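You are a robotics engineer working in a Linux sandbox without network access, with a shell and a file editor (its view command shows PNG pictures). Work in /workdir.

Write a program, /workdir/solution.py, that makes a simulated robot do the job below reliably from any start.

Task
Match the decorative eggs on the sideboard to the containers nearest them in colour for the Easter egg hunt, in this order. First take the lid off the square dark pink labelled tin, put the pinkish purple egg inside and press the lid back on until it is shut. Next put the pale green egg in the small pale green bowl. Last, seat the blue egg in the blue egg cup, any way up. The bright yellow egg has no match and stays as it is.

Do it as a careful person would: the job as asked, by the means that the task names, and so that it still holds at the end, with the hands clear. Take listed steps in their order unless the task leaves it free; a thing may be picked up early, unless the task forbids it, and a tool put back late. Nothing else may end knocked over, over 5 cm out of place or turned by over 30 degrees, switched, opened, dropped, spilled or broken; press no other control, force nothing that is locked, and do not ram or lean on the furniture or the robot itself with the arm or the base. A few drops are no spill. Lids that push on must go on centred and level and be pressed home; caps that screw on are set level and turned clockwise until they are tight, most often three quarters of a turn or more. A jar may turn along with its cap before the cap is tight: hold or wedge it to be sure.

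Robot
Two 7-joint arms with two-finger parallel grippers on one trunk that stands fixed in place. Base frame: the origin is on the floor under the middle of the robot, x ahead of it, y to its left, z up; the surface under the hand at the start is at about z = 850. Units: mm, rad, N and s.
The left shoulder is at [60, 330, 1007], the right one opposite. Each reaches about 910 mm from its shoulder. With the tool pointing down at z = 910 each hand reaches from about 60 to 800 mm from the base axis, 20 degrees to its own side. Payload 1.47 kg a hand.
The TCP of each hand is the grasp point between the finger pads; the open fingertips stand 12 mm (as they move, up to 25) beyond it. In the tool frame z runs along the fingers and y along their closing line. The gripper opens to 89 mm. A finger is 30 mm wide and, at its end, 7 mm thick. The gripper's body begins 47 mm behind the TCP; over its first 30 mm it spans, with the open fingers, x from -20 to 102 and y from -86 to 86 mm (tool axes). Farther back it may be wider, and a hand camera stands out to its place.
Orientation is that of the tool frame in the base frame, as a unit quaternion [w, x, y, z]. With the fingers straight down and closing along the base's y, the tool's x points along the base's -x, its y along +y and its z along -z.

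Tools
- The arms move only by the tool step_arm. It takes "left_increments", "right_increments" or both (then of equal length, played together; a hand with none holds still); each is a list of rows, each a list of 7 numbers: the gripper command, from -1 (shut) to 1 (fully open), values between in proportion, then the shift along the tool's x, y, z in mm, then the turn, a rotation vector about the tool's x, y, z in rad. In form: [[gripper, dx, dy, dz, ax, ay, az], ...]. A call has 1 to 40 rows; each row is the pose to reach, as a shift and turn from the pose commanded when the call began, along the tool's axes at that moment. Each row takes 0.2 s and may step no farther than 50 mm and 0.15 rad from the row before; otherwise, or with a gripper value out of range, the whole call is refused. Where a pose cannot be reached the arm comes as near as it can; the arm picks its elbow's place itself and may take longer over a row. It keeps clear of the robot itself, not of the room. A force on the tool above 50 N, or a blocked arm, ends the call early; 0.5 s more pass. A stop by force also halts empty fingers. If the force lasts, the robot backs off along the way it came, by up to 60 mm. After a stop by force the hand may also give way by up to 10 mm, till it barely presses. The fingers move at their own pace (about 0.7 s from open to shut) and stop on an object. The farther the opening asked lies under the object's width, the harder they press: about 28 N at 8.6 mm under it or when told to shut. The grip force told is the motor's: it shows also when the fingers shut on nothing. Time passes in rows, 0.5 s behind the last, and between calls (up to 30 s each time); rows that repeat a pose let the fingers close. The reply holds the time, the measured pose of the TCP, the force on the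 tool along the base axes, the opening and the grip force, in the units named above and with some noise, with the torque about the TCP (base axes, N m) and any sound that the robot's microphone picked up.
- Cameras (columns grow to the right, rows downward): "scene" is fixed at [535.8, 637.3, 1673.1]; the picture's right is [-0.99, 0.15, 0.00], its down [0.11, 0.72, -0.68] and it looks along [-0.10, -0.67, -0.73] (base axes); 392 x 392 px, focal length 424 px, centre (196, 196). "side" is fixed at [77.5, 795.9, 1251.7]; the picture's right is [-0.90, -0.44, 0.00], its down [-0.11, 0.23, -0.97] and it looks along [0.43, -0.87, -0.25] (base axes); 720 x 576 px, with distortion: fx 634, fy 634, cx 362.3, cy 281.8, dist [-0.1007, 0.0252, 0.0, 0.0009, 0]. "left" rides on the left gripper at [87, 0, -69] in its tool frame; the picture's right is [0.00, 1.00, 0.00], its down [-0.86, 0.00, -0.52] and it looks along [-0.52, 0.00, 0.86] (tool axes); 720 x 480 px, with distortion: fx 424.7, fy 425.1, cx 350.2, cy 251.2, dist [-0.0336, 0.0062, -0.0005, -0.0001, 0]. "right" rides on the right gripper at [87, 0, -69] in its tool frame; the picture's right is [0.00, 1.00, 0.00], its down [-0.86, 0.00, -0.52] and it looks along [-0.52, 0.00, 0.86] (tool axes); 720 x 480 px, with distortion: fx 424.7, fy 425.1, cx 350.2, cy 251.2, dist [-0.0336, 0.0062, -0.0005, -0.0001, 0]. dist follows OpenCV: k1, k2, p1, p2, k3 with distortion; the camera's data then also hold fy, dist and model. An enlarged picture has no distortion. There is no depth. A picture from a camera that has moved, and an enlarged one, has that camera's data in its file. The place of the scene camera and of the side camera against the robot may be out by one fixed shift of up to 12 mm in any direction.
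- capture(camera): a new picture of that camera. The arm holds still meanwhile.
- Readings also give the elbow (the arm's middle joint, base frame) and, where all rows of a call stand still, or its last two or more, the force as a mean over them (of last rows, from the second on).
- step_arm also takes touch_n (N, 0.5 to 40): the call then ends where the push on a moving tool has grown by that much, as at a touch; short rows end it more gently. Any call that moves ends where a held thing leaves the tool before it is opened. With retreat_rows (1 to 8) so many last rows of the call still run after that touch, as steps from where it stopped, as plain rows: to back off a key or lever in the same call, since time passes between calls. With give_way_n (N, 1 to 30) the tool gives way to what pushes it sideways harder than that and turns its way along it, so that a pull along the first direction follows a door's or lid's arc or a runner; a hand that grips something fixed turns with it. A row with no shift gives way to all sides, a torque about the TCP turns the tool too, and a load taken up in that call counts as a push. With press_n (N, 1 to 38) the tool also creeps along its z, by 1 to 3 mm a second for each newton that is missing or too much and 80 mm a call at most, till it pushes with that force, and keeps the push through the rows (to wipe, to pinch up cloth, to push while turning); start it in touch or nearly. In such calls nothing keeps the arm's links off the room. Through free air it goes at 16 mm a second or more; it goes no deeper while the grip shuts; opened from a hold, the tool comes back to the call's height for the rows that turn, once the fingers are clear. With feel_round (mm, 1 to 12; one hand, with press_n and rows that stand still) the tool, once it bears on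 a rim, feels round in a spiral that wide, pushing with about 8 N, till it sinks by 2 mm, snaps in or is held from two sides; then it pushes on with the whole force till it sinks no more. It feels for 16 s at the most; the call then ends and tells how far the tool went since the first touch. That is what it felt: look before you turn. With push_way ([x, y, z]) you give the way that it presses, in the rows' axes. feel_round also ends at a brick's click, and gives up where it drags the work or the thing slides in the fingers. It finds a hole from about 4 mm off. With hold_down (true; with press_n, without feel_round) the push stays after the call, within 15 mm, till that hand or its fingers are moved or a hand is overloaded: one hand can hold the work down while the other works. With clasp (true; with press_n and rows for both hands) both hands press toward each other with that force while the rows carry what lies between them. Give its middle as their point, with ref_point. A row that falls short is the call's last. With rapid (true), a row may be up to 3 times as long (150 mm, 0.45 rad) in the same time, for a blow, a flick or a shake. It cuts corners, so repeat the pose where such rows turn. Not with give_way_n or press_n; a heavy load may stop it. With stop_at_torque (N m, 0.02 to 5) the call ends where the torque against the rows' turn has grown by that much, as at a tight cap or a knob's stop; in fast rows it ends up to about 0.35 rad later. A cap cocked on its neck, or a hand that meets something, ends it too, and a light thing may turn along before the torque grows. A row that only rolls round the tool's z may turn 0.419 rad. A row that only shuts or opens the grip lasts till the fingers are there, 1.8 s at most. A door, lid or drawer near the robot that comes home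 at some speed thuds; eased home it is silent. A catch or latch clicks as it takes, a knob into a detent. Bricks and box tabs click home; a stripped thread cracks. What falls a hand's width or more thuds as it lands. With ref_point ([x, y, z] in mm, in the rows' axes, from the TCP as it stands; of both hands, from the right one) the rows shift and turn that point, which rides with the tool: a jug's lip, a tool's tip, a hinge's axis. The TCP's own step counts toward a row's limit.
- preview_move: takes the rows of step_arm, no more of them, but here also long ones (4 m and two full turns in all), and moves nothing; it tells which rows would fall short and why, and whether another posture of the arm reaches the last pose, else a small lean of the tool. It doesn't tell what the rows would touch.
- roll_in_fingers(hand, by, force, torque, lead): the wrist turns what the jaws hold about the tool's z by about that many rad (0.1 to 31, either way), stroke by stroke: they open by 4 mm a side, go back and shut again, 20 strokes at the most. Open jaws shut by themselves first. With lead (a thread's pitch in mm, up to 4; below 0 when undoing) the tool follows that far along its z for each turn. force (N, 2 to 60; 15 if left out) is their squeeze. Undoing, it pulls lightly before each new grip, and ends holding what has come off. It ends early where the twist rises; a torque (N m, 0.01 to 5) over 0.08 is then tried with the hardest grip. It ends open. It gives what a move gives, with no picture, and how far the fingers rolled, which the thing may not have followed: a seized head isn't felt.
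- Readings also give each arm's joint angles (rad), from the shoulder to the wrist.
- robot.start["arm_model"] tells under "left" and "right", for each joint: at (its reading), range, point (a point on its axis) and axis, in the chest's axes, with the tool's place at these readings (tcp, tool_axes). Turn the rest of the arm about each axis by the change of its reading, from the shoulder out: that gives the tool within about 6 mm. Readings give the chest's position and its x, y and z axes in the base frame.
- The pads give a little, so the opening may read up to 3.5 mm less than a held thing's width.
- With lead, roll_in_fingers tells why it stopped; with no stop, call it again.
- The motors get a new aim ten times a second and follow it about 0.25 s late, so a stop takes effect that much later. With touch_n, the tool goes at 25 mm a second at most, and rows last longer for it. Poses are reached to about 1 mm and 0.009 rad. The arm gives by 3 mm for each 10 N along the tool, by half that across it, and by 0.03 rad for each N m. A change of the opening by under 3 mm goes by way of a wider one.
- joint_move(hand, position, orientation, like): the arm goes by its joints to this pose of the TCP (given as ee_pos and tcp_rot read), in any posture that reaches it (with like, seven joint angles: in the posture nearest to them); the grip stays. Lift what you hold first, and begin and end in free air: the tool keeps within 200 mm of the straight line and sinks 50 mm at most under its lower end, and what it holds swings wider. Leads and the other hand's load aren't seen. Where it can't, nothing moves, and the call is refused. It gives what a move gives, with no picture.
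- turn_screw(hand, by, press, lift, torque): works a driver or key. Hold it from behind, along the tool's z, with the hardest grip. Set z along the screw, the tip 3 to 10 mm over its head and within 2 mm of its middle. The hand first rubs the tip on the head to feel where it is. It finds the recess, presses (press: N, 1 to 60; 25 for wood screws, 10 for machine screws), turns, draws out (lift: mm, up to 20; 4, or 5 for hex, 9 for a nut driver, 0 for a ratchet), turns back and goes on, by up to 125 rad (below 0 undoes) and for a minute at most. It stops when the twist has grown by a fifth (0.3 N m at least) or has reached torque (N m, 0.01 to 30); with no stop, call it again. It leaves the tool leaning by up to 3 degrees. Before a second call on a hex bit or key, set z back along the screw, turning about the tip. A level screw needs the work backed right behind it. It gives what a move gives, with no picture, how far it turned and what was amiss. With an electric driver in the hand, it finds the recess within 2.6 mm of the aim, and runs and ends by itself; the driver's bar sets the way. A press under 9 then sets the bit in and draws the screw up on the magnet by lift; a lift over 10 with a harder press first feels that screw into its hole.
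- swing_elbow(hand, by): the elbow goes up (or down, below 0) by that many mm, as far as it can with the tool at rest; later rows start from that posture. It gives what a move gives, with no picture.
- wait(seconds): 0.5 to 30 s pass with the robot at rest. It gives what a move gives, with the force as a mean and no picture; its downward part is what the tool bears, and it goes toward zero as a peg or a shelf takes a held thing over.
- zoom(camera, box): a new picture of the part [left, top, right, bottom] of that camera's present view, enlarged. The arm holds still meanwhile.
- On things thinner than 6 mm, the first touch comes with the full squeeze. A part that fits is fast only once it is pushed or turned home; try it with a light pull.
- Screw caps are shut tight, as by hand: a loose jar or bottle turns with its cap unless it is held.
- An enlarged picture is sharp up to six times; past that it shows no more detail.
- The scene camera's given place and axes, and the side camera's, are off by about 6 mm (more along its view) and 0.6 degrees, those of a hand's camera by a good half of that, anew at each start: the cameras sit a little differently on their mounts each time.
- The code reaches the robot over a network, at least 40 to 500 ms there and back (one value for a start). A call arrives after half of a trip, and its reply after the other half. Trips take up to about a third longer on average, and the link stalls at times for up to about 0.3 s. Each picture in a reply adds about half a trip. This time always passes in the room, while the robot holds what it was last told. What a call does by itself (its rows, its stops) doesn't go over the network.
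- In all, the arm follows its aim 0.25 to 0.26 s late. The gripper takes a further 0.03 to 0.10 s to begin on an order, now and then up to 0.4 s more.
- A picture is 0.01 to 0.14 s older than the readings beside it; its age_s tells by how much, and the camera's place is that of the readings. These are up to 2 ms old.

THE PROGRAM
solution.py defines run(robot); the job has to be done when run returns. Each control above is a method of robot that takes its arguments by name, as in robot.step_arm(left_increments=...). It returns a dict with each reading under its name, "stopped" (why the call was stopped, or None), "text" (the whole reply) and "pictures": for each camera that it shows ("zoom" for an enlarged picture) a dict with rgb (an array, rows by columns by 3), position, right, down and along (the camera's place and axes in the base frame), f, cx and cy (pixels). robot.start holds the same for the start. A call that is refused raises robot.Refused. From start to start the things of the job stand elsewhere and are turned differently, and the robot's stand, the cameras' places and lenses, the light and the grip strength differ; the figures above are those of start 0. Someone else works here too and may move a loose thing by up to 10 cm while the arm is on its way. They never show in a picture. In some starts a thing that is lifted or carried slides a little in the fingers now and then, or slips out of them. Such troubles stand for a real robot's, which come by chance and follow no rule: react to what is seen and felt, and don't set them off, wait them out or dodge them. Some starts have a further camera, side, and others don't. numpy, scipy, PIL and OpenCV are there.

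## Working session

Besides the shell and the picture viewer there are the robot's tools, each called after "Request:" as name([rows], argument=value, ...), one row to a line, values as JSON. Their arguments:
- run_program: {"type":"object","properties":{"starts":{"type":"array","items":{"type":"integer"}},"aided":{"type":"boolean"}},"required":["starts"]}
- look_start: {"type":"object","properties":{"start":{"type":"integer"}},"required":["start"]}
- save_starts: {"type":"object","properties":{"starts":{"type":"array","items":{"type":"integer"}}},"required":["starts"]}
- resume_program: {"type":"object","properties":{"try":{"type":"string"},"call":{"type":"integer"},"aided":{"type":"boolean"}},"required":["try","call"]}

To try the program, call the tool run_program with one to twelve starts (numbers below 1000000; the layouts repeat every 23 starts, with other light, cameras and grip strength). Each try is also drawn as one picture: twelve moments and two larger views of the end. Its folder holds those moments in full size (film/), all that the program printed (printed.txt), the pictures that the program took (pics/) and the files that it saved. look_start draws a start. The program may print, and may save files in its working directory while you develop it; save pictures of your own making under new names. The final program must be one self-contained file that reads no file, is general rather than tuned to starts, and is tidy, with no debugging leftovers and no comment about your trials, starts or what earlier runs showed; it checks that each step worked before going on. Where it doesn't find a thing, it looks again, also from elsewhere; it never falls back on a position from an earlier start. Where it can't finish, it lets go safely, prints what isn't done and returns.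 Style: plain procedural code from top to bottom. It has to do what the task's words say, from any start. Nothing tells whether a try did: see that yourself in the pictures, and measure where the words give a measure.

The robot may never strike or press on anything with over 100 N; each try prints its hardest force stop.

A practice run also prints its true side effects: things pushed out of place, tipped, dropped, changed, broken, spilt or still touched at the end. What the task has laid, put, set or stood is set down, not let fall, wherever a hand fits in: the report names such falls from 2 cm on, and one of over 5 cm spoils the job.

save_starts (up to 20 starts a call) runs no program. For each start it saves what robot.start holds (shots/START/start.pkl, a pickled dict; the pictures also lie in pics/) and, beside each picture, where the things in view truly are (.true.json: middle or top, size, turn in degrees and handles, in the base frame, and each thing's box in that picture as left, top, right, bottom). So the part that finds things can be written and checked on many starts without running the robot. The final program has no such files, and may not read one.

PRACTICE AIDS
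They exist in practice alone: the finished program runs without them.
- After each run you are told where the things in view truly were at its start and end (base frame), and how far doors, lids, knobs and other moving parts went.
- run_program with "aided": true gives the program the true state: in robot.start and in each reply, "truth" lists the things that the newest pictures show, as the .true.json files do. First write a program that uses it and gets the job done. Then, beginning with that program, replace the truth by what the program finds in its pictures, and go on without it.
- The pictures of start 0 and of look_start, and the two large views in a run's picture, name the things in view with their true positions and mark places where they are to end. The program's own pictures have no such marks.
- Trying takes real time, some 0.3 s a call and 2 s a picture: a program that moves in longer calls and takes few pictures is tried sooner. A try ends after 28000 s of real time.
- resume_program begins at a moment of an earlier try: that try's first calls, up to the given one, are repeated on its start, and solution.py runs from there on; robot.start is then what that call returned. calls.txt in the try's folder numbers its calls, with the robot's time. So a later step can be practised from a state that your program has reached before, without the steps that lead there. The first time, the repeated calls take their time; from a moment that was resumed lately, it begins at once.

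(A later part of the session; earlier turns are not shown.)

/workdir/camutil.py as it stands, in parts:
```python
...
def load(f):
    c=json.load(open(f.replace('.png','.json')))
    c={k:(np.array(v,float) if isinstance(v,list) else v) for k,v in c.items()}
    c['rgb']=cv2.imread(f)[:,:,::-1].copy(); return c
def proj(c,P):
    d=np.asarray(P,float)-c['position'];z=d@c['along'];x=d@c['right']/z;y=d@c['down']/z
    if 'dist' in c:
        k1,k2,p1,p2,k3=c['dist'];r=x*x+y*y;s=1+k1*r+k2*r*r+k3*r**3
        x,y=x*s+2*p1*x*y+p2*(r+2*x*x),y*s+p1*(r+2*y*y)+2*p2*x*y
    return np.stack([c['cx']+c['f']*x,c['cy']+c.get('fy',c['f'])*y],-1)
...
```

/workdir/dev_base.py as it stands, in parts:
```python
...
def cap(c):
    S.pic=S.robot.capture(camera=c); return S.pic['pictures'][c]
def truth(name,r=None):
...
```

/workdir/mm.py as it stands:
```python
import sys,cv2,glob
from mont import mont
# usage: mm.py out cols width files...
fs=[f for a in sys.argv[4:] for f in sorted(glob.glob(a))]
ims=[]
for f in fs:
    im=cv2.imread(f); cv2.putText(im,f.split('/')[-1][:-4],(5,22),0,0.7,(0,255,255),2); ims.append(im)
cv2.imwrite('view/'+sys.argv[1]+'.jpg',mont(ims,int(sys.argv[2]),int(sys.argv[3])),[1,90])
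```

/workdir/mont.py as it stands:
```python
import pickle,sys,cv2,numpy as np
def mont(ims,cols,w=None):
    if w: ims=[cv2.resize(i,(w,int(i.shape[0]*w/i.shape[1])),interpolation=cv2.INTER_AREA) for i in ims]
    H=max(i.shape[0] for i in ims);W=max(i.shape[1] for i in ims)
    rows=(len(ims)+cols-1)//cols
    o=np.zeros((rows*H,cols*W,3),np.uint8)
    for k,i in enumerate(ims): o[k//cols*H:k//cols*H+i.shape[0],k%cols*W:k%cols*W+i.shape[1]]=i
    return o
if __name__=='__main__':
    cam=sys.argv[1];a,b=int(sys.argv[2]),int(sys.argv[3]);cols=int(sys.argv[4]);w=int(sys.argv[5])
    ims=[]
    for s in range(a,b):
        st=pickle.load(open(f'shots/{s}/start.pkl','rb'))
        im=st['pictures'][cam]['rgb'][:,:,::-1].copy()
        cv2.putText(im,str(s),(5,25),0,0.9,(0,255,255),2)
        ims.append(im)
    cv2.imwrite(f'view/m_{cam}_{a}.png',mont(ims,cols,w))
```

Request:
resume_program(try="runs/006_start0", call=28, aided=true)

```text
start 0: the program ran to its end; ended at 104 s after 44 calls; force stops 0; side effects: none; picture: runs/007_start0/film.png
truly, at the start (base frame, mm): tea tin middle [396.0, -119.0, 906.0], turned 10.0 degrees; decorative egg middle [393.0, 250.0, 868.0], turned 180.0 degrees; decorative egg middle [633.0, -181.0, 872.0], turned 47.0 degrees; small bowl middle [625.0, 211.0, 873.0], turned -97.0 degrees; decorative egg middle [463.0, 150.0, 868.0], turned 180.0 degrees; egg cup middle [622.0, -32.0, 881.0], turned -142.0 degrees; lid middle [396.0, -119.0, 957.0], turned 10.0 degrees; table lamp switch middle [444.0, -370.0, 942.0], slid to -0.0 (shut 0.0, open 2.0); table lamp middle [528.0, -370.0, 1060.0], turned -90.0 degrees; teapot lid middle [486.0, 447.0, 979.0], turned -120.0 degrees
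truly, at the end (base frame, mm): tea tin middle [397.0, -118.0, 906.0], turned 10.0 degrees; decorative egg middle [405.0, -119.0, 872.0], turned 128.0 degrees; decorative egg middle [633.0, -181.0, 872.0], turned 47.0 degrees; small bowl middle [625.0, 211.0, 873.0], turned -97.0 degrees; decorative egg middle [463.0, 150.0, 868.0], turned 180.0 degrees; egg cup middle [622.0, -32.0, 881.0], turned -142.0 degrees; lid middle [397.0, -118.0, 957.0], turned 10.0 degrees; table lamp switch middle [444.0, -370.0, 942.0], slid to -0.0 (shut 0.0, open 2.0); table lamp middle [528.0, -370.0, 1060.0], turned -90.0 degrees; teapot lid middle [486.0, 447.0, 979.0], turned -120.0 degrees; decorative egg middle [653.0, 60.0, 875.0], turned 180.0 degrees; teapot middle [488.0, 450.0, 909.0], turned -120.0 degrees; top right sideboard drawer middle [455.0, 40.0, 669.0], slid to 0.0 (shut 0.0, open 338.0)
truly, parts that move: table lamp switch slides from 0 (shut) to 2 (open) mm: -0 at the start, -0 to -0 on the way, -0 at the end; top right sideboard drawer slides from 0 (shut) to 338 (open) mm: 0 at the start, 0 to 0 on the way, 0 at the end; top left sideboard drawer slides from 0 (shut) to 338 (open) mm: 0 at the start, 0 to 0 on the way, 0 at the end
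4] T [-0.02, -0.02, -0.02] w 81.5 gf 27.9 stop None []
 right t 80.7 p [396.7, -119.8, 984.3] F [0.4, -0.3, 0.5] T [-0.02, -0.01, -0.04] w 81.5 gf 27.2 stop None []
 right t 82.5 p [395.4, -119.5, 977.9] F [-0.7, 0.4, -0.8] T [0.0, -0.03, -0.01] w 81.5 gf 27.3 stop None []
     lid [395.0, -120.0, 973.0] 10.0 0
 right t 83.9 p [395.9, -119.0, 975.3] F [0.2, 0.2, -1.0] T [-0.02, 0.01, 0.0] w 81.5 gf 27.9 stop None []
     lid [396.0, -119.0, 971.0] 10.0 0
 right t 85.3 p [395.9, -118.8, 974.3] F [0.1, 0.0, 0.6] T [-0.01, 0.0, 0.01] w 81.5 gf 27.6 stop None []
     lid [396.0, -119.0, 970.0] 11.0 0
 right t 86.7 p [396.2, -118.8, 971.8] F [-0.5, 0.1, 0.1] T [0.03, 0.02, -0.03] w 81.5 gf 27.2 stop None []
     lid [396.0, -119.0, 967.0] 10.0 0
 right t 88.1 p [396.0, -119.0, 970.0] F [0.0, 0.2, 0.6] T [0.0, -0.03, -0.01] w 81.5 gf 28.5 stop None []
     lid [396.0, -119.0, 965.0] 11.0 0
 right t 89.5 p [395.9, -119.1, 967.9] F [0.1, 0.0, -0.1] T [0.0, -0.01, 0.03] w 81.5 gf 27.6 stop None []
     lid [396.0, -119.0, 963.0] 10.0 0
 right t 90.8 p [396.1, -119.0, 966.0] F [-0.4, 0.3, 0.2] T [-0.01, 0.01, -0.03] w 81.5 gf 27.6 stop None []
     lid [396.0, -119.0, 961.0] 10.0 1
 right t 92.2 p [396.0, -118.7, 963.9] F [-0.1, -0.6, -0.4] T [-0.03, -0.01, 0.01] w 81.5 gf 27.8 stop None []
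     lid [396.0, -119.0, 959.0] 11.0 0
 right t 93.6 p [396.3, -119.0, 962.6] F [0.7, 0.4, 3.2] T [-0.02, 0.0, 0.0] w 81.5 gf 27.4 stop None []
     lid [396.0, -119.0, 958.0] 11.0 0
 right t 95.0 p [396.1, -119.0, 962.5] F [-0.1, 0.2, 5.9] T [-0.02, -0.08, 0.01] w 81.5 gf 27.5 stop None []
     lid [396.0, -119.0, 958.0] 10.0 0
 right t 96.4 p [396.2, -119.4, 961.4] F [-2.9, -1.7, 12.9] T [-0.02, 0.05, 0.0] w 81.5 gf 28.0 stop None ['heard: snap']
     lid [396.0, -119.0, 957.0] 10.0 0
 right t 97.8 p [396.7, -119.0, 958.0] F [-4.2, -1.8, 16.9] T [0.1, 0.15, 0.03] w 81.5 gf 27.6 stop None []
     lid [397.0, -119.0, 957.0] 10.0 0
 right t 99.6 p [393.8, -118.6, 958.5] F [0.3, -0.1, -1.4] T [0.02, -0.03, 0.02] w 81.5 gf 27.3 stop None []
     lid [394.0, -119.0, 958.0] 10.0 1
 right t 100.9 p [396.5, -119.1, 962.8] F [-0.5, -0.3, -2.9] T [0.02, -0.02, -0.01] w 81.5 gf 27.4 stop None []
     lid [396.0, -119.0, 962.0] 10.0 0
grip right t 102.5 p [397.0, -118.9, 963.3] F [0.1, 0.5, 0.1] T [-0.03, 0.0, -0.03] w 88.6 gf 0.1 stop None []
 right t 104.2 p [395.0, -119.3, 1022.3] F [-0.6, -0.3, 0.6] T [-0.01, -0.04, 0.0] w 88.6 gf 0.0 stop None []
     lid [397.0, -118.0, 957.0] 10.0 0
```

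```bash
cd /workdir; head -27 runs/007_start0/printed.txt | cut -c1-170; python3 mm.py a 4 480 'runs/007_start0/pics/*_left.png' 'runs/007_start0/pics/*_right.png'
```

```text
grip left t 44.4 p [392.9, -102.2, 910.6] F [-0.3, -0.2, -0.3] T [-0.01, 0.01, 0.03] w 88.9 gf 0.0 stop None []
 left t 45.8 p [380.9, -33.2, 909.5] F [-0.1, 0.1, 0.2] T [-0.02, 0.01, 0.0] w 88.9 gf 0.1 stop None []
 left t 47.6 p [369.1, 28.6, 1041.0] F [-0.9, -0.8, 0.3] T [0.01, -0.02, -0.03] w 88.9 gf 0.0 stop None []
 left t 50.6 p [393.7, 249.5, 999.6] F [-0.6, 0.1, 0.8] T [-0.02, 0.04, 0.0] w 59.8 gf 0.0 stop None []
 right t 52.8 p [270.9, -250.5, 1019.7] F [0.8, -0.4, -0.2] T [0.0, 0.03, 0.0] w 81.5 gf 28.0 stop None []
 left t 53.9 p [393.2, 249.8, 948.3] F [-1.0, 0.5, 0.1] T [0.0, 0.0, -0.01] w 59.8 gf 0.1 stop None []
 left t 56.3 p [392.5, 250.8, 887.0] F [-0.1, 0.8, -0.5] T [0.01, 0.02, 0.0] w 59.8 gf 0.1 stop None []
grip left t 58.1 p [392.7, 250.9, 887.1] F [-0.9, -0.2, -0.3] T [0.03, -0.03, 0.0] w 37.9 gf 16.9 stop None []
     decorative egg [393.0, 250.0, 868.0] -180.0 87
 left t 60.2 p [392.9, 249.8, 1028.3] F [0.2, 0.3, -1.0] T [-0.04, 0.04, -0.01] w 37.7 gf 16.1 stop None []
     decorative egg [463.0, 150.0, 868.0] 180.0 87
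 left t 63.6 p [396.3, -119.6, 1032.5] F [-0.1, -0.4, -0.2] T [-0.03, 0.01, 0.01] w 37.7 gf 15.8 stop None []
     decorative egg [633.0, -181.0, 872.0] 47.0 0
 left t 65.2 p [396.4, -118.9, 998.8] F [0.1, 0.1, 0.7] T [0.01, -0.03, 0.0] w 37.7 gf 16.1 stop None []
     decorative egg [633.0, -181.0, 872.0] 47.0 0
 left t 69.0 p [396.3, -119.5, 944.4] F [0.4, -0.6, -0.9] T [-0.01, -0.01, 0.04] w 37.7 gf 16.3 stop stopped in row 13 (left hand): the force on the tool changed by as mu
     decorative egg [633.0, -181.0, 872.0] 47.0 0
     tea tin [396.0, -119.0, 907.0] 10.0 0
 left t 70.4 p [396.3, -119.3, 949.8] F [0.3, 0.9, -0.1] T [0.02, 0.01, 0.03] w 37.7 gf 16.0 stop None []
grip left t 71.9 p [396.3, -119.5, 949.7] F [-0.6, 0.2, -0.7] T [0.04, 0.0, 0.02] w 41.3 gf 0.0 stop None []
     decorative egg [402.0, -123.0, 873.0] 121.0 93
     tea tin [396.0, -119.0, 906.0] 10.0 0
 left t 73.7 p [396.6, -118.6, 1029.6] F [0.5, -0.7, -0.2] T [0.02, 0.03, -0.05] w 41.3 gf 0.0 stop None []
 left t 77.0 p [399.0, 149.9, 1079.7] F [-0.2, -0.1, -0.4] T [0.03, -0.02, 0.0] w 41.3 gf 0.1 stop None []
 right t 79.3 p [396.1, -118.5, 1002.8] F [-0.4, -0.7, 0.4] T [-0.02, -0.02, -0.02] w 81.5 gf 27.9 stop None []
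 right t 80.7 p [396.7, -119.8, 984.3] F [0.4, -0.3, 0.5] T [-0.02, -0.01, -0.04] w 81.5 gf 27.2 stop None []
 right t 82.5 p [395.4, -119.5, 977.9] F [-0.7, 0.4, -0.8] T [0.0, -0.03, -0.01] w 81.5 gf 27.3 stop None []
```

View /workdir/view/a.jpg

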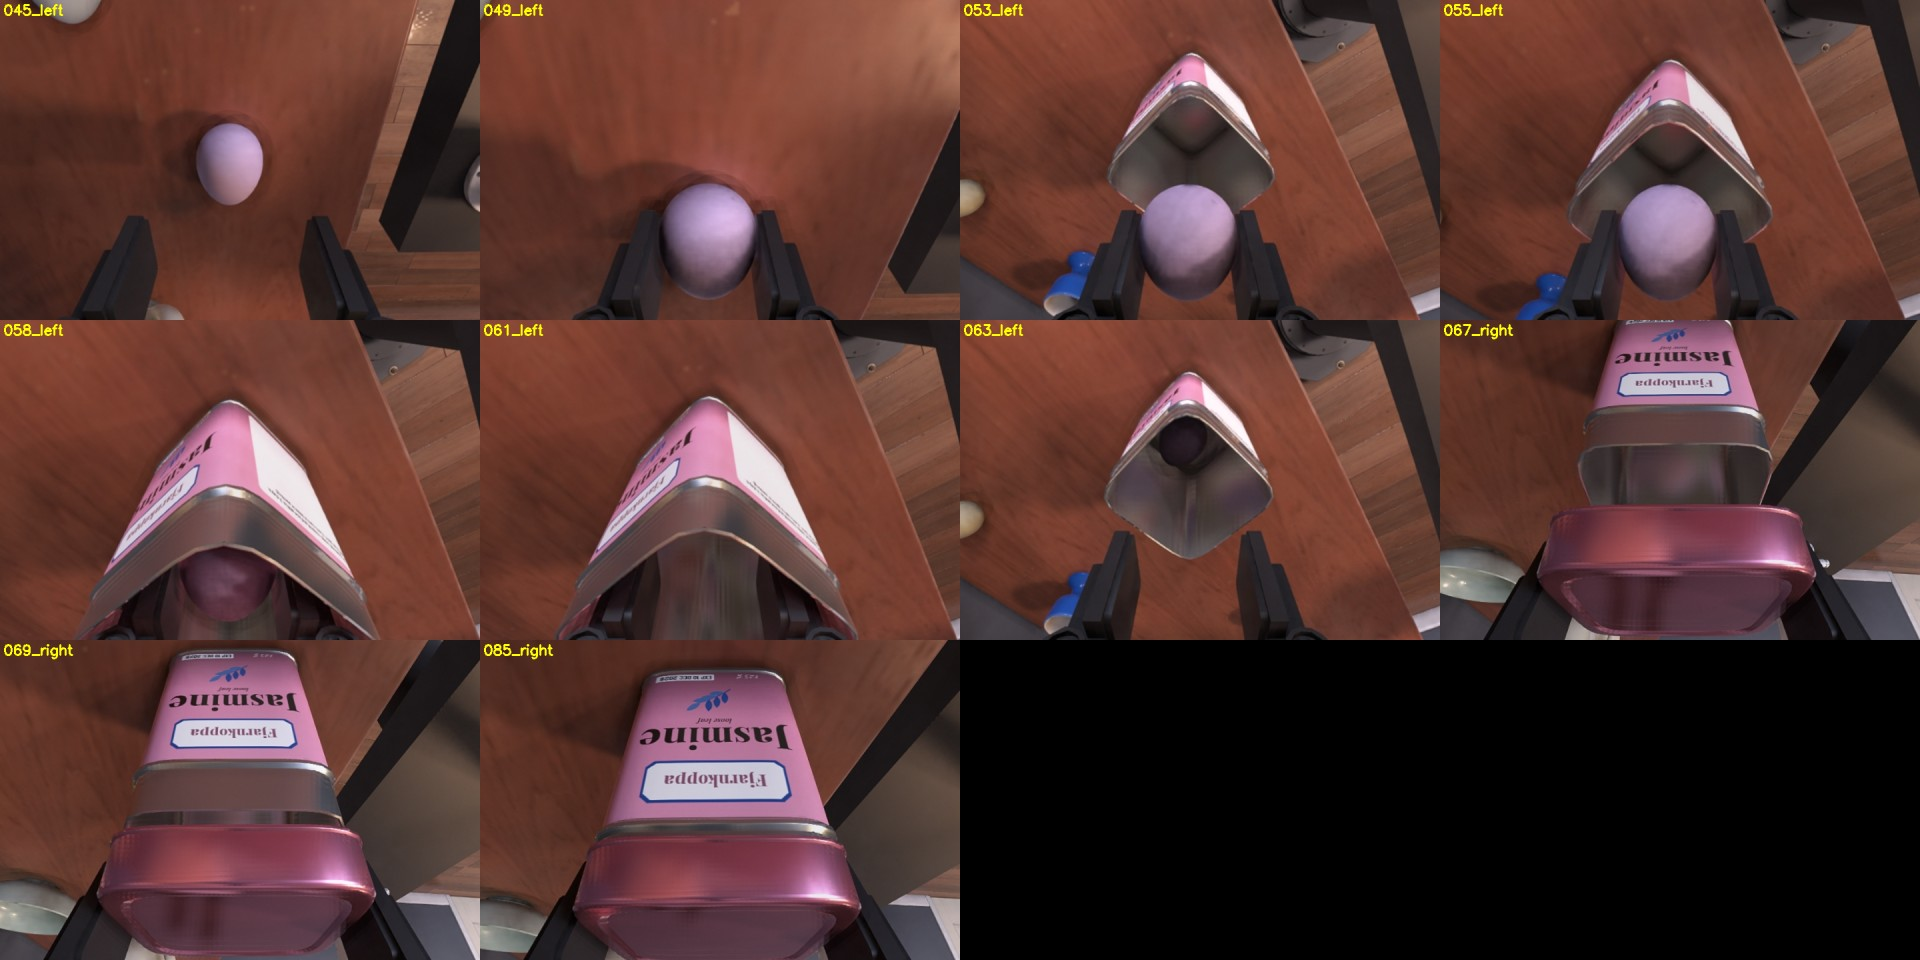

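```bash
cd /workdir; cat > data.py <<'E'
import json,pickle,glob,numpy as np
def layout(s):
    th={}
    for k in range(s%23,120,23):
      for f in glob.glob(f'shots/{k}/pics/*.true.json'):
        for t in json.load(open(f))['things']:
            n=t['name']
            if n=='decorative egg':
                n={37:'yellow',34:'green',38:'x'}[int(t['size'][0])]
                if n=='x': n='x%d'%t['centre'][0]
            th[n]=t
    xs=sorted(k for k in th if k[0]=='x')
    th['pink']=th.pop(xs[0]);th['blue']=th.pop(xs[1])
    o=np.array(th['pink']['centre'][:2])-[393,250]
    L={k:np.array(th[n]['centre'],float) for k,n in dict(pink='pink',blue='blue',green='green',cup='egg cup',bowl='small bowl',tin='tea tin').items()}
    L['yellow']=np.array([653+o[0],60+o[1],875.]);L['lamp']=np.array([528+o[0],-370+o[1],1060.]);L['teapot']=np.array([486+o[0],447+o[1],909.])
    L['yaw']=th['tea tin']['yaw'];L['off']=o;L['green_tilt']=th['green']['tilt'];L['green_yaw']=th['green']['yaw']
    return L
def start(s): return pickle.load(open(f'shots/{s}/start.pkl','rb'))
E
python3 - <<'E'
from data import *; from camutil import *
import matplotlib
E
python3 - <<'E'
from data import *; from camutil import *
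W=700
im=np.full((W,2*W,3),255,np.uint8)
col=dict(pink=(200,0,200),blue=(255,150,0),green=(0,170,0),yellow=(0,200,220),cup=(160,0,0),bowl=(130,160,130),tin=(0,0,200),lamp=(0,120,255),teapot=(60,90,120),wall=(90,90,90),wood=(0,0,0),finger=(200,200,0))
rng=np.random.default_rng(0);ws=[]
for s in range(40):
    L=layout(s);st=start(s)
    for c in('left','right'):
        k=st['pictures'][c];rgb=cv2.GaussianBlur(k['rgb'].astype(np.float32),(0,0),1)+4
        ch=np.log(rgb);a=ch[...,0]-ch[...,1];b=ch[...,2]-ch[...,1];v=ch.mean(2)
        m=(a>0.45)&(b<0)
        w=np.array([np.median(a[m]),np.median(b[m]),np.median(v[m])]);ws.append(w)
        pts={n:L[n]+rng.uniform(-1,1,(12,3))*[8,8,0] for n in('pink','blue','green','yellow','cup')}
        pts['bowl']=L['bowl']+rng.uniform(-1,1,(12,3))*[40,40,0];pts['tin']=L['tin']+[0,0,60]+rng.uniform(-1,1,(20,3))*[28,28,0]
        pts['lamp']=L['lamp']+[-40,40,-130]+rng.uniform(-1,1,(6,3))*15;pts['teapot']=L['teapot']+rng.uniform(-1,1,(6,3))*40
        pts['wall']=np.array([750+L['off'][0],0,950])+rng.uniform(-1,1,(6,3))*[0,100,30]
        px={n:proj(k,P) for n,P in pts.items()};yy,xx=np.nonzero(m);i=rng.choice(len(xx),60);px['wood']=np.c_[xx[i],yy[i]];px['finger']=np.array([[130,430],[580,430],[560,400],[150,400]])
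        for n,P in px.items():
            for u,vv in P.astype(int):
                if 0<=u<720 and 0<=vv<(480 if n in('wall','finger') else 335):
                    cv2.circle(im,(int(450+250*a[vv,u]),int(400-300*b[vv,u])),1,col[n],-1)
                    cv2.circle(im,(int(W+450+250*a[vv,u]),int(400-300*(v[vv,u]-w[2]))),1,col[n],-1)
for g in np.arange(-1.5,1.01,.25):
    for o in(0,W):
        cv2.putText(im,'%.2f'%g,(int(o+450+250*g)-12,690),0,.35,(0,0,0));cv2.putText(im,'%.2f'%g,(o,int(400-300*g)),0,.35,(0,0,0))
for i,(n,c) in enumerate(col.items()): cv2.putText(im,n,(50,440+18*i),0,.5,c)
cv2.imwrite('view/a.png',im);ws=np.array(ws);print(ws.mean(0),ws.std(0),ws.min(0),ws.max(0))
E
```

```text
[ 0.5743438 -0.2578903  4.2656364] [0.04244017 0.03286231 0.10243651] [ 0.49940825 -0.4258772   3.9916894 ] [ 0.8271638  -0.19253206  4.5466585 ]Traceback (most recent call last):
  File "<stdin>", line 2, in <module>
ModuleNotFoundError: No module named 'matplotlib'
```

View /workdir/view/a.png

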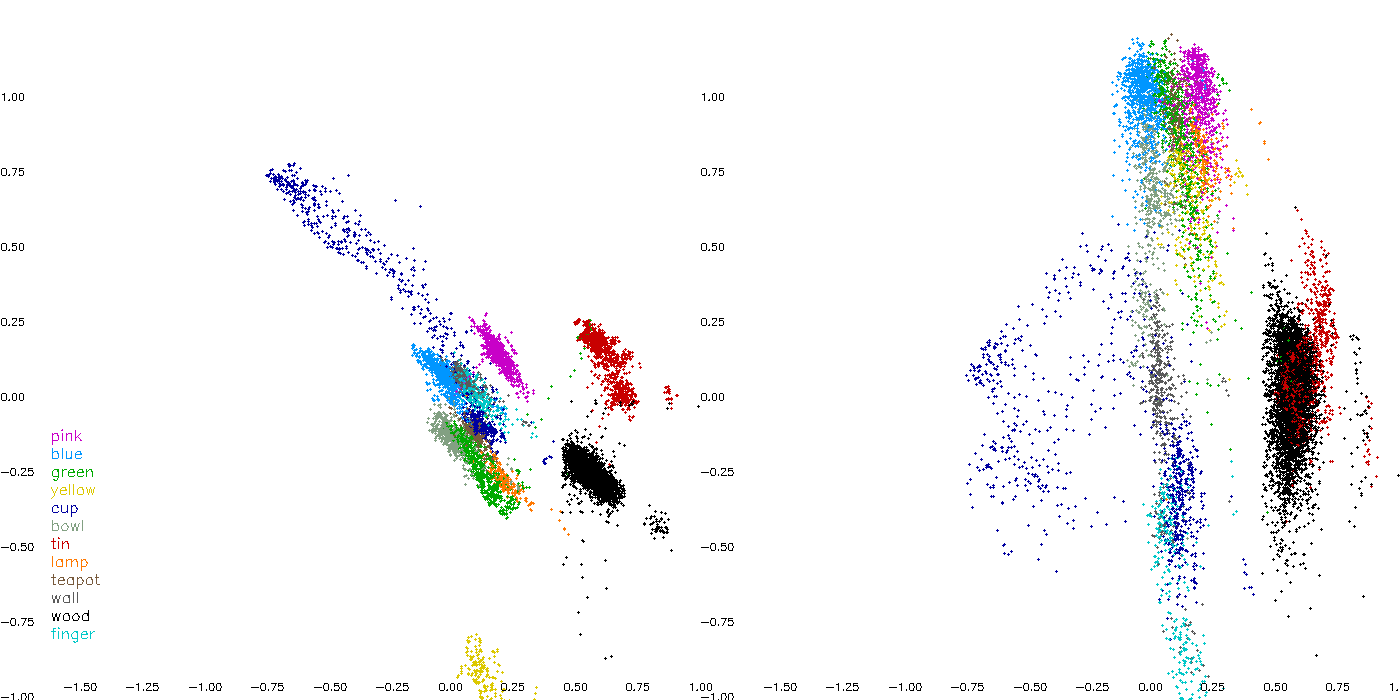

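Request:
save_starts(starts=[40,41,42,43,44,45,46,47,48,49,50,51,52,53,54,55,56,57,58,59])

```text
shots/40: start.pkl, pics/000_scene.true.json, pics/000_right.true.json, pics/000_left.true.json, pics/000_side.true.json
shots/41: start.pkl, pics/000_scene.true.json, pics/000_right.true.json, pics/000_left.true.json, pics/000_side.true.json
shots/42: start.pkl, pics/000_scene.true.json, pics/000_right.true.json, pics/000_left.true.json, pics/000_side.true.json
shots/43: start.pkl, pics/000_scene.true.json, pics/000_right.true.json, pics/000_left.true.json, pics/000_side.true.json
shots/44: start.pkl, pics/000_scene.true.json, pics/000_right.true.json, pics/000_left.true.json, pics/000_side.true.json
shots/45: start.pkl, pics/000_scene.true.json, pics/000_right.true.json, pics/000_left.true.json, pics/000_side.true.json
shots/46: start.pkl, pics/000_scene.true.json, pics/000_right.true.json, pics/000_left.true.json, pics/000_side.true.json
shots/47: start.pkl, pics/000_scene.true.json, pics/000_right.true.json, pics/000_left.true.json, pics/000_side.true.json
shots/48: start.pkl, pics/000_scene.true.json, pics/000_right.true.json, pics/000_left.true.json, pics/000_side.true.json
shots/49: start.pkl, pics/000_scene.true.json, pics/000_right.true.json, pics/000_left.true.json, pics/000_side.true.json
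shots/50: start.pkl, pics/000_scene.true.json, pics/000_right.true.json, pics/000_left.true.json, pics/000_side.true.json
shots/51: start.pkl, pics/000_scene.true.json, pics/000_right.true.json, pics/000_left.true.json, pics/000_side.true.json
shots/52: start.pkl, pics/000_scene.true.json, pics/000_right.true.json, pics/000_left.true.json, pics/000_side.true.json
shots/53: start.pkl, pics/000_scene.true.json, pics/000_right.true.json, pics/000_left.true.json, pics/000_side.true.json
shots/54: start.pkl, pics/000_scene.true.json, pics/000_right.true.json, pics/000_left.true.json, pics/000_side.true.json
shots/55: start.pkl, pics/000_scene.true.json, pics/000_right.true.json, pics/000_left.true.json, pics/000_side.true.json
shots/56: start.pkl, pics/000_scene.true.json, pics/000_right.true.json, pics/000_left.true.json, pics/000_side.true.json
shots/57: start.pkl, pics/000_scene.true.json, pics/000_right.true.json, pics/000_left.true.json, pics/000_side.true.json
shots/58: start.pkl, pics/000_scene.true.json, pics/000_right.true.json, pics/000_left.true.json, pics/000_side.true.json
shots/59: start.pkl, pics/000_scene.true.json, pics/000_right.true.json, pics/000_left.true.json, pics/000_side.true.json
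```

Request:
save_starts(starts=[60,61,62,63,64,65,66,67,68,69,70,71,72,73,74,75,76,77,78,79])

```text
shots/60: start.pkl, pics/000_scene.true.json, pics/000_right.true.json, pics/000_left.true.json, pics/000_side.true.json
shots/61: start.pkl, pics/000_scene.true.json, pics/000_right.true.json, pics/000_left.true.json, pics/000_side.true.json
shots/62: start.pkl, pics/000_scene.true.json, pics/000_right.true.json, pics/000_left.true.json, pics/000_side.true.json
shots/63: start.pkl, pics/000_scene.true.json, pics/000_right.true.json, pics/000_left.true.json, pics/000_side.true.json
shots/64: start.pkl, pics/000_scene.true.json, pics/000_right.true.json, pics/000_left.true.json, pics/000_side.true.json
shots/65: start.pkl, pics/000_scene.true.json, pics/000_right.true.json, pics/000_left.true.json, pics/000_side.true.json
shots/66: start.pkl, pics/000_scene.true.json, pics/000_right.true.json, pics/000_left.true.json, pics/000_side.true.json
shots/67: start.pkl, pics/000_scene.true.json, pics/000_right.true.json, pics/000_left.true.json, pics/000_side.true.json
shots/68: start.pkl, pics/000_scene.true.json, pics/000_right.true.json, pics/000_left.true.json, pics/000_side.true.json
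shots/69: start.pkl, pics/000_scene.true.json, pics/000_right.true.json, pics/000_left.true.json, pics/000_side.true.json
shots/70: start.pkl, pics/000_scene.true.json, pics/000_right.true.json, pics/000_left.true.json, pics/000_side.true.json
shots/71: start.pkl, pics/000_scene.true.json, pics/000_right.true.json, pics/000_left.true.json, pics/000_side.true.json
shots/72: start.pkl, pics/000_scene.true.json, pics/000_right.true.json, pics/000_left.true.json, pics/000_side.true.json
shots/73: start.pkl, pics/000_scene.true.json, pics/000_right.true.json, pics/000_left.true.json, pics/000_side.true.json
shots/74: start.pkl, pics/000_scene.true.json, pics/000_right.true.json, pics/000_left.true.json, pics/000_side.true.json
shots/75: start.pkl, pics/000_scene.true.json, pics/000_right.true.json, pics/000_left.true.json, pics/000_side.true.json
shots/76: start.pkl, pics/000_scene.true.json, pics/000_right.true.json, pics/000_left.true.json, pics/000_side.true.json
shots/77: start.pkl, pics/000_scene.true.json, pics/000_right.true.json, pics/000_left.true.json, pics/000_side.true.json
shots/78: start.pkl, pics/000_scene.true.json, pics/000_right.true.json, pics/000_left.true.json, pics/000_side.true.json
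shots/79: start.pkl, pics/000_scene.true.json, pics/000_right.true.json, pics/000_left.true.json, pics/000_side.true.json
```

Request:
save_starts(starts=[80,81,82,83,84,85,86,87,88,89,90,91,92,93,94,95,96,97,98,99])

```text
shots/80: start.pkl, pics/000_scene.true.json, pics/000_right.true.json, pics/000_left.true.json, pics/000_side.true.json
shots/81: start.pkl, pics/000_scene.true.json, pics/000_right.true.json, pics/000_left.true.json, pics/000_side.true.json
shots/82: start.pkl, pics/000_scene.true.json, pics/000_right.true.json, pics/000_left.true.json, pics/000_side.true.json
shots/83: start.pkl, pics/000_scene.true.json, pics/000_right.true.json, pics/000_left.true.json, pics/000_side.true.json
shots/84: start.pkl, pics/000_scene.true.json, pics/000_right.true.json, pics/000_left.true.json, pics/000_side.true.json
shots/85: start.pkl, pics/000_scene.true.json, pics/000_right.true.json, pics/000_left.true.json, pics/000_side.true.json
shots/86: start.pkl, pics/000_scene.true.json, pics/000_right.true.json, pics/000_left.true.json, pics/000_side.true.json
shots/87: start.pkl, pics/000_scene.true.json, pics/000_right.true.json, pics/000_left.true.json, pics/000_side.true.json
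shots/88: start.pkl, pics/000_scene.true.json, pics/000_right.true.json, pics/000_left.true.json, pics/000_side.true.json
shots/89: start.pkl, pics/000_scene.true.json, pics/000_right.true.json, pics/000_left.true.json, pics/000_side.true.json
shots/90: start.pkl, pics/000_scene.true.json, pics/000_right.true.json, pics/000_left.true.json, pics/000_side.true.json
shots/91: start.pkl, pics/000_scene.true.json, pics/000_right.true.json, pics/000_left.true.json, pics/000_side.true.json
shots/92: start.pkl, pics/000_scene.true.json, pics/000_right.true.json, pics/000_left.true.json, pics/000_side.true.json
shots/93: start.pkl, pics/000_scene.true.json, pics/000_right.true.json, pics/000_left.true.json, pics/000_side.true.json
shots/94: start.pkl, pics/000_scene.true.json, pics/000_right.true.json, pics/000_left.true.json, pics/000_side.true.json
shots/95: start.pkl, pics/000_scene.true.json, pics/000_right.true.json, pics/000_left.true.json, pics/000_side.true.json
shots/96: start.pkl, pics/000_scene.true.json, pics/000_right.true.json, pics/000_left.true.json, pics/000_side.true.json
shots/97: start.pkl, pics/000_scene.true.json, pics/000_right.true.json, pics/000_left.true.json, pics/000_side.true.json
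shots/98: start.pkl, pics/000_scene.true.json, pics/000_right.true.json, pics/000_left.true.json, pics/000_side.true.json
shots/99: start.pkl, pics/000_scene.true.json, pics/000_right.true.json, pics/000_left.true.json, pics/000_side.true.json
```

```bash
cd /workdir; python3 - <<'E'
from data import *; from camutil import *; from mont import mont
R=[]
for s in range(100):
    st=start(s)
    for c in('left','right'):
        k=st['pictures'][c];rgb=cv2.GaussianBlur(k['rgb'].astype(np.float32),(0,0),1)+4
        ch=np.log(rgb);a=ch[...,0]-ch[...,1];b=ch[...,2]-ch[...,1];v=ch.mean(2)
        m=(a>0.35)&(b<0)
        R.append((s,c,np.median(a[m]),np.median(b[m]),np.median(v[m]),k['f'],k['rgb'].shape,cv2.Laplacian(k['rgb'][...,1],cv2.CV_32F).std()))
A=np.array([r[2:6]+r[7:] for r in R]);print(np.percentile(A,[0,2,10,50,90,98,100],axis=0));print(set(r[6] for r in R))
sel=[A[:,0].argmin(),A[:,0].argmax(),np.argsort(A[:,0])[-2],A[:,1].argmax(),A[:,2].argmin(),A[:,2].argmax(),A[:,4].argmin(),A[:,4].argmax()]
ims=[]
for i in sel:
    im=start(R[i][0])['pictures'][R[i][1]]['rgb'][:,:,::-1].copy();cv2.putText(im,'%d %s %.2f %.2f'%R[i][:4],(5,25),0,.9,(0,255,255),2);ims.append(im)
cv2.imwrite('view/a.jpg',mont(ims,4,480))
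E
```

```text
[[ 4.83301401e-01 -4.22303915e-01  3.93851924e+00  4.24700000e+02
   3.97453403e+00]
 [ 5.14818432e-01 -3.24554224e-01  4.01751225e+00  4.24700000e+02
   4.36810378e+00]
 [ 5.33378839e-01 -2.95497096e-01  4.14506555e+00  4.24700000e+02
   5.03481398e+00]
 [ 5.66640496e-01 -2.59750843e-01  4.25537395e+00  4.24700000e+02
   7.69024372e+00]
 [ 6.06095493e-01 -2.25628281e-01  4.37489467e+00  4.24700000e+02
   1.24320612e+01]
 [ 6.39791603e-01 -1.98160329e-01  4.44488768e+00  4.24700000e+02
   1.51107312e+01]
 [ 8.22999835e-01 -1.90272331e-01  4.53390598e+00  4.24700000e+02
   1.60480576e+01]]
{(480, 720, 3)}
```

View /workdir/view/a.jpg

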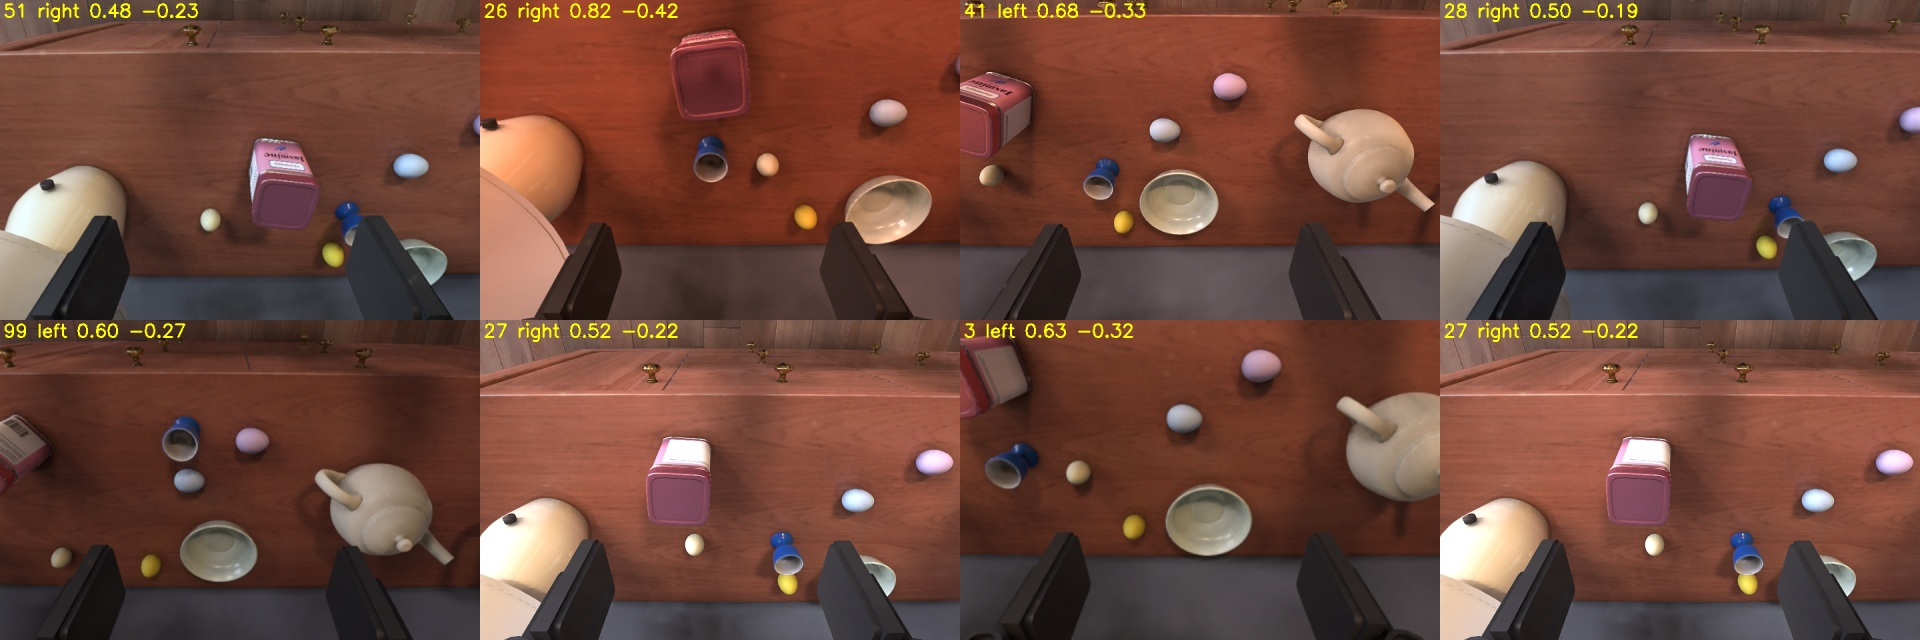

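```bash
cd /workdir; python3 - <<'E'
from data import *; from camutil import *; from mont import mont
from scipy.spatial.transform import Rotation as Rot
def tool(st,h):
    q=st[h+'_tcp_rot'];return np.array(st[h+'_ee_pos']),Rot.from_quat([*q[1:],q[0]]).as_matrix()
for s in (0,1,2,27):
  for h in('left','right'):
    st=start(s);k=st['pictures'][h];p,R=tool(st,h)
    print(s,h,(R.T@(k['position']-p)).round(2),(R.T@k['right']).round(4),(R.T@k['along']).round(4),k['cx'],k['cy'],k['dist'],st[h+'_gripper_width'])
ims=[]
for s,h in((27,'right'),(4,'left'),(6,'right')):
    st=start(s);k=st['pictures'][h];p,R=tool(st,h);w=st[h+'_gripper_width']/2
    im=(255*(k['rgb'][:,:,::-1]/255.)**0.5).astype(np.uint8)
    K=3;im=cv2.resize(im,None,fx=K,fy=K,interpolation=cv2.INTER_CUBIC)
    for sg in(-1,1):
        V=np.array([[x,sg*y,z] for x in(-15,15) for y in(w,w+7) for z in(-25,12)])
        uv=(proj(k,p+V@R.T)*K).astype(int)
        for i in range(8):
            for b in(1,2,4):
                if not i&b: cv2.line(im,tuple(map(int,uv[i])),tuple(map(int,uv[i|b])),(0,255,0),1)
    ims.append(im[300*K:,30*K:240*K]);ims.append(im[300*K:,480*K:690*K])
cv2.imwrite('view/a.jpg',mont(ims[::2]+ims[1::2],3))
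E
```

```text
0 left [ 86.5   -0.17 -68.6 ] [5.e-04 1.e+00 1.e-03] [-5.177e-01 -7.000e-04  8.556e-01] 350.2 251.2 [-0.0336  0.0062 -0.0005 -0.0001  0.    ] 88.8
0 right [ 86.2    0.53 -68.7 ] [7.0e-04 1.0e+00 1.1e-03] [-5.174e-01 -6.000e-04  8.557e-01] 350.2 251.2 [-0.0336  0.0062 -0.0005 -0.0001  0.    ] 88.3
1 left [ 86.4  -0.3 -68.8] [ 6.e-04  1.e+00 -6.e-04] [-5.162e-01  8.000e-04  8.564e-01] 350.2 251.2 [-0.0336  0.0062 -0.0005 -0.0001  0.    ] 89.0
1 right [ 86.3   0.  -68.6] [ 7.e-04  1.e+00 -4.e-04] [-5.165e-01  7.000e-04  8.563e-01] 350.2 251.2 [-0.0336  0.0062 -0.0005 -0.0001  0.    ] 88.9
2 left [ 86.7  -0.2 -68.3] [-6.e-04  1.e+00 -5.e-04] [-5.164e-01  1.000e-04  8.563e-01] 350.2 251.2 [-0.0336  0.0062 -0.0005 -0.0001  0.    ] 89.1
2 right [ 86.4  -0.4 -68.5] [-8.e-04  1.e+00 -4.e-04] [-5.166e-01 -2.000e-04  8.562e-01] 350.2 251.2 [-0.0336  0.0062 -0.0005 -0.0001  0.    ] 88.7
27 left [ 87.   -0.1 -68.7] [-9.e-04  1.e+00  6.e-04] [-0.5163 -0.001   0.8564] 350.2 251.2 [-0.0336  0.0062 -0.0005 -0.0001  0.    ] 88.7
27 right [ 87.    -0.47 -68.9 ] [9.e-04 1.e+00 7.e-04] [-5.164e-01 -2.000e-04  8.564e-01] 350.2 251.2 [-0.0336  0.0062 -0.0005 -0.0001  0.    ] 88.6
```

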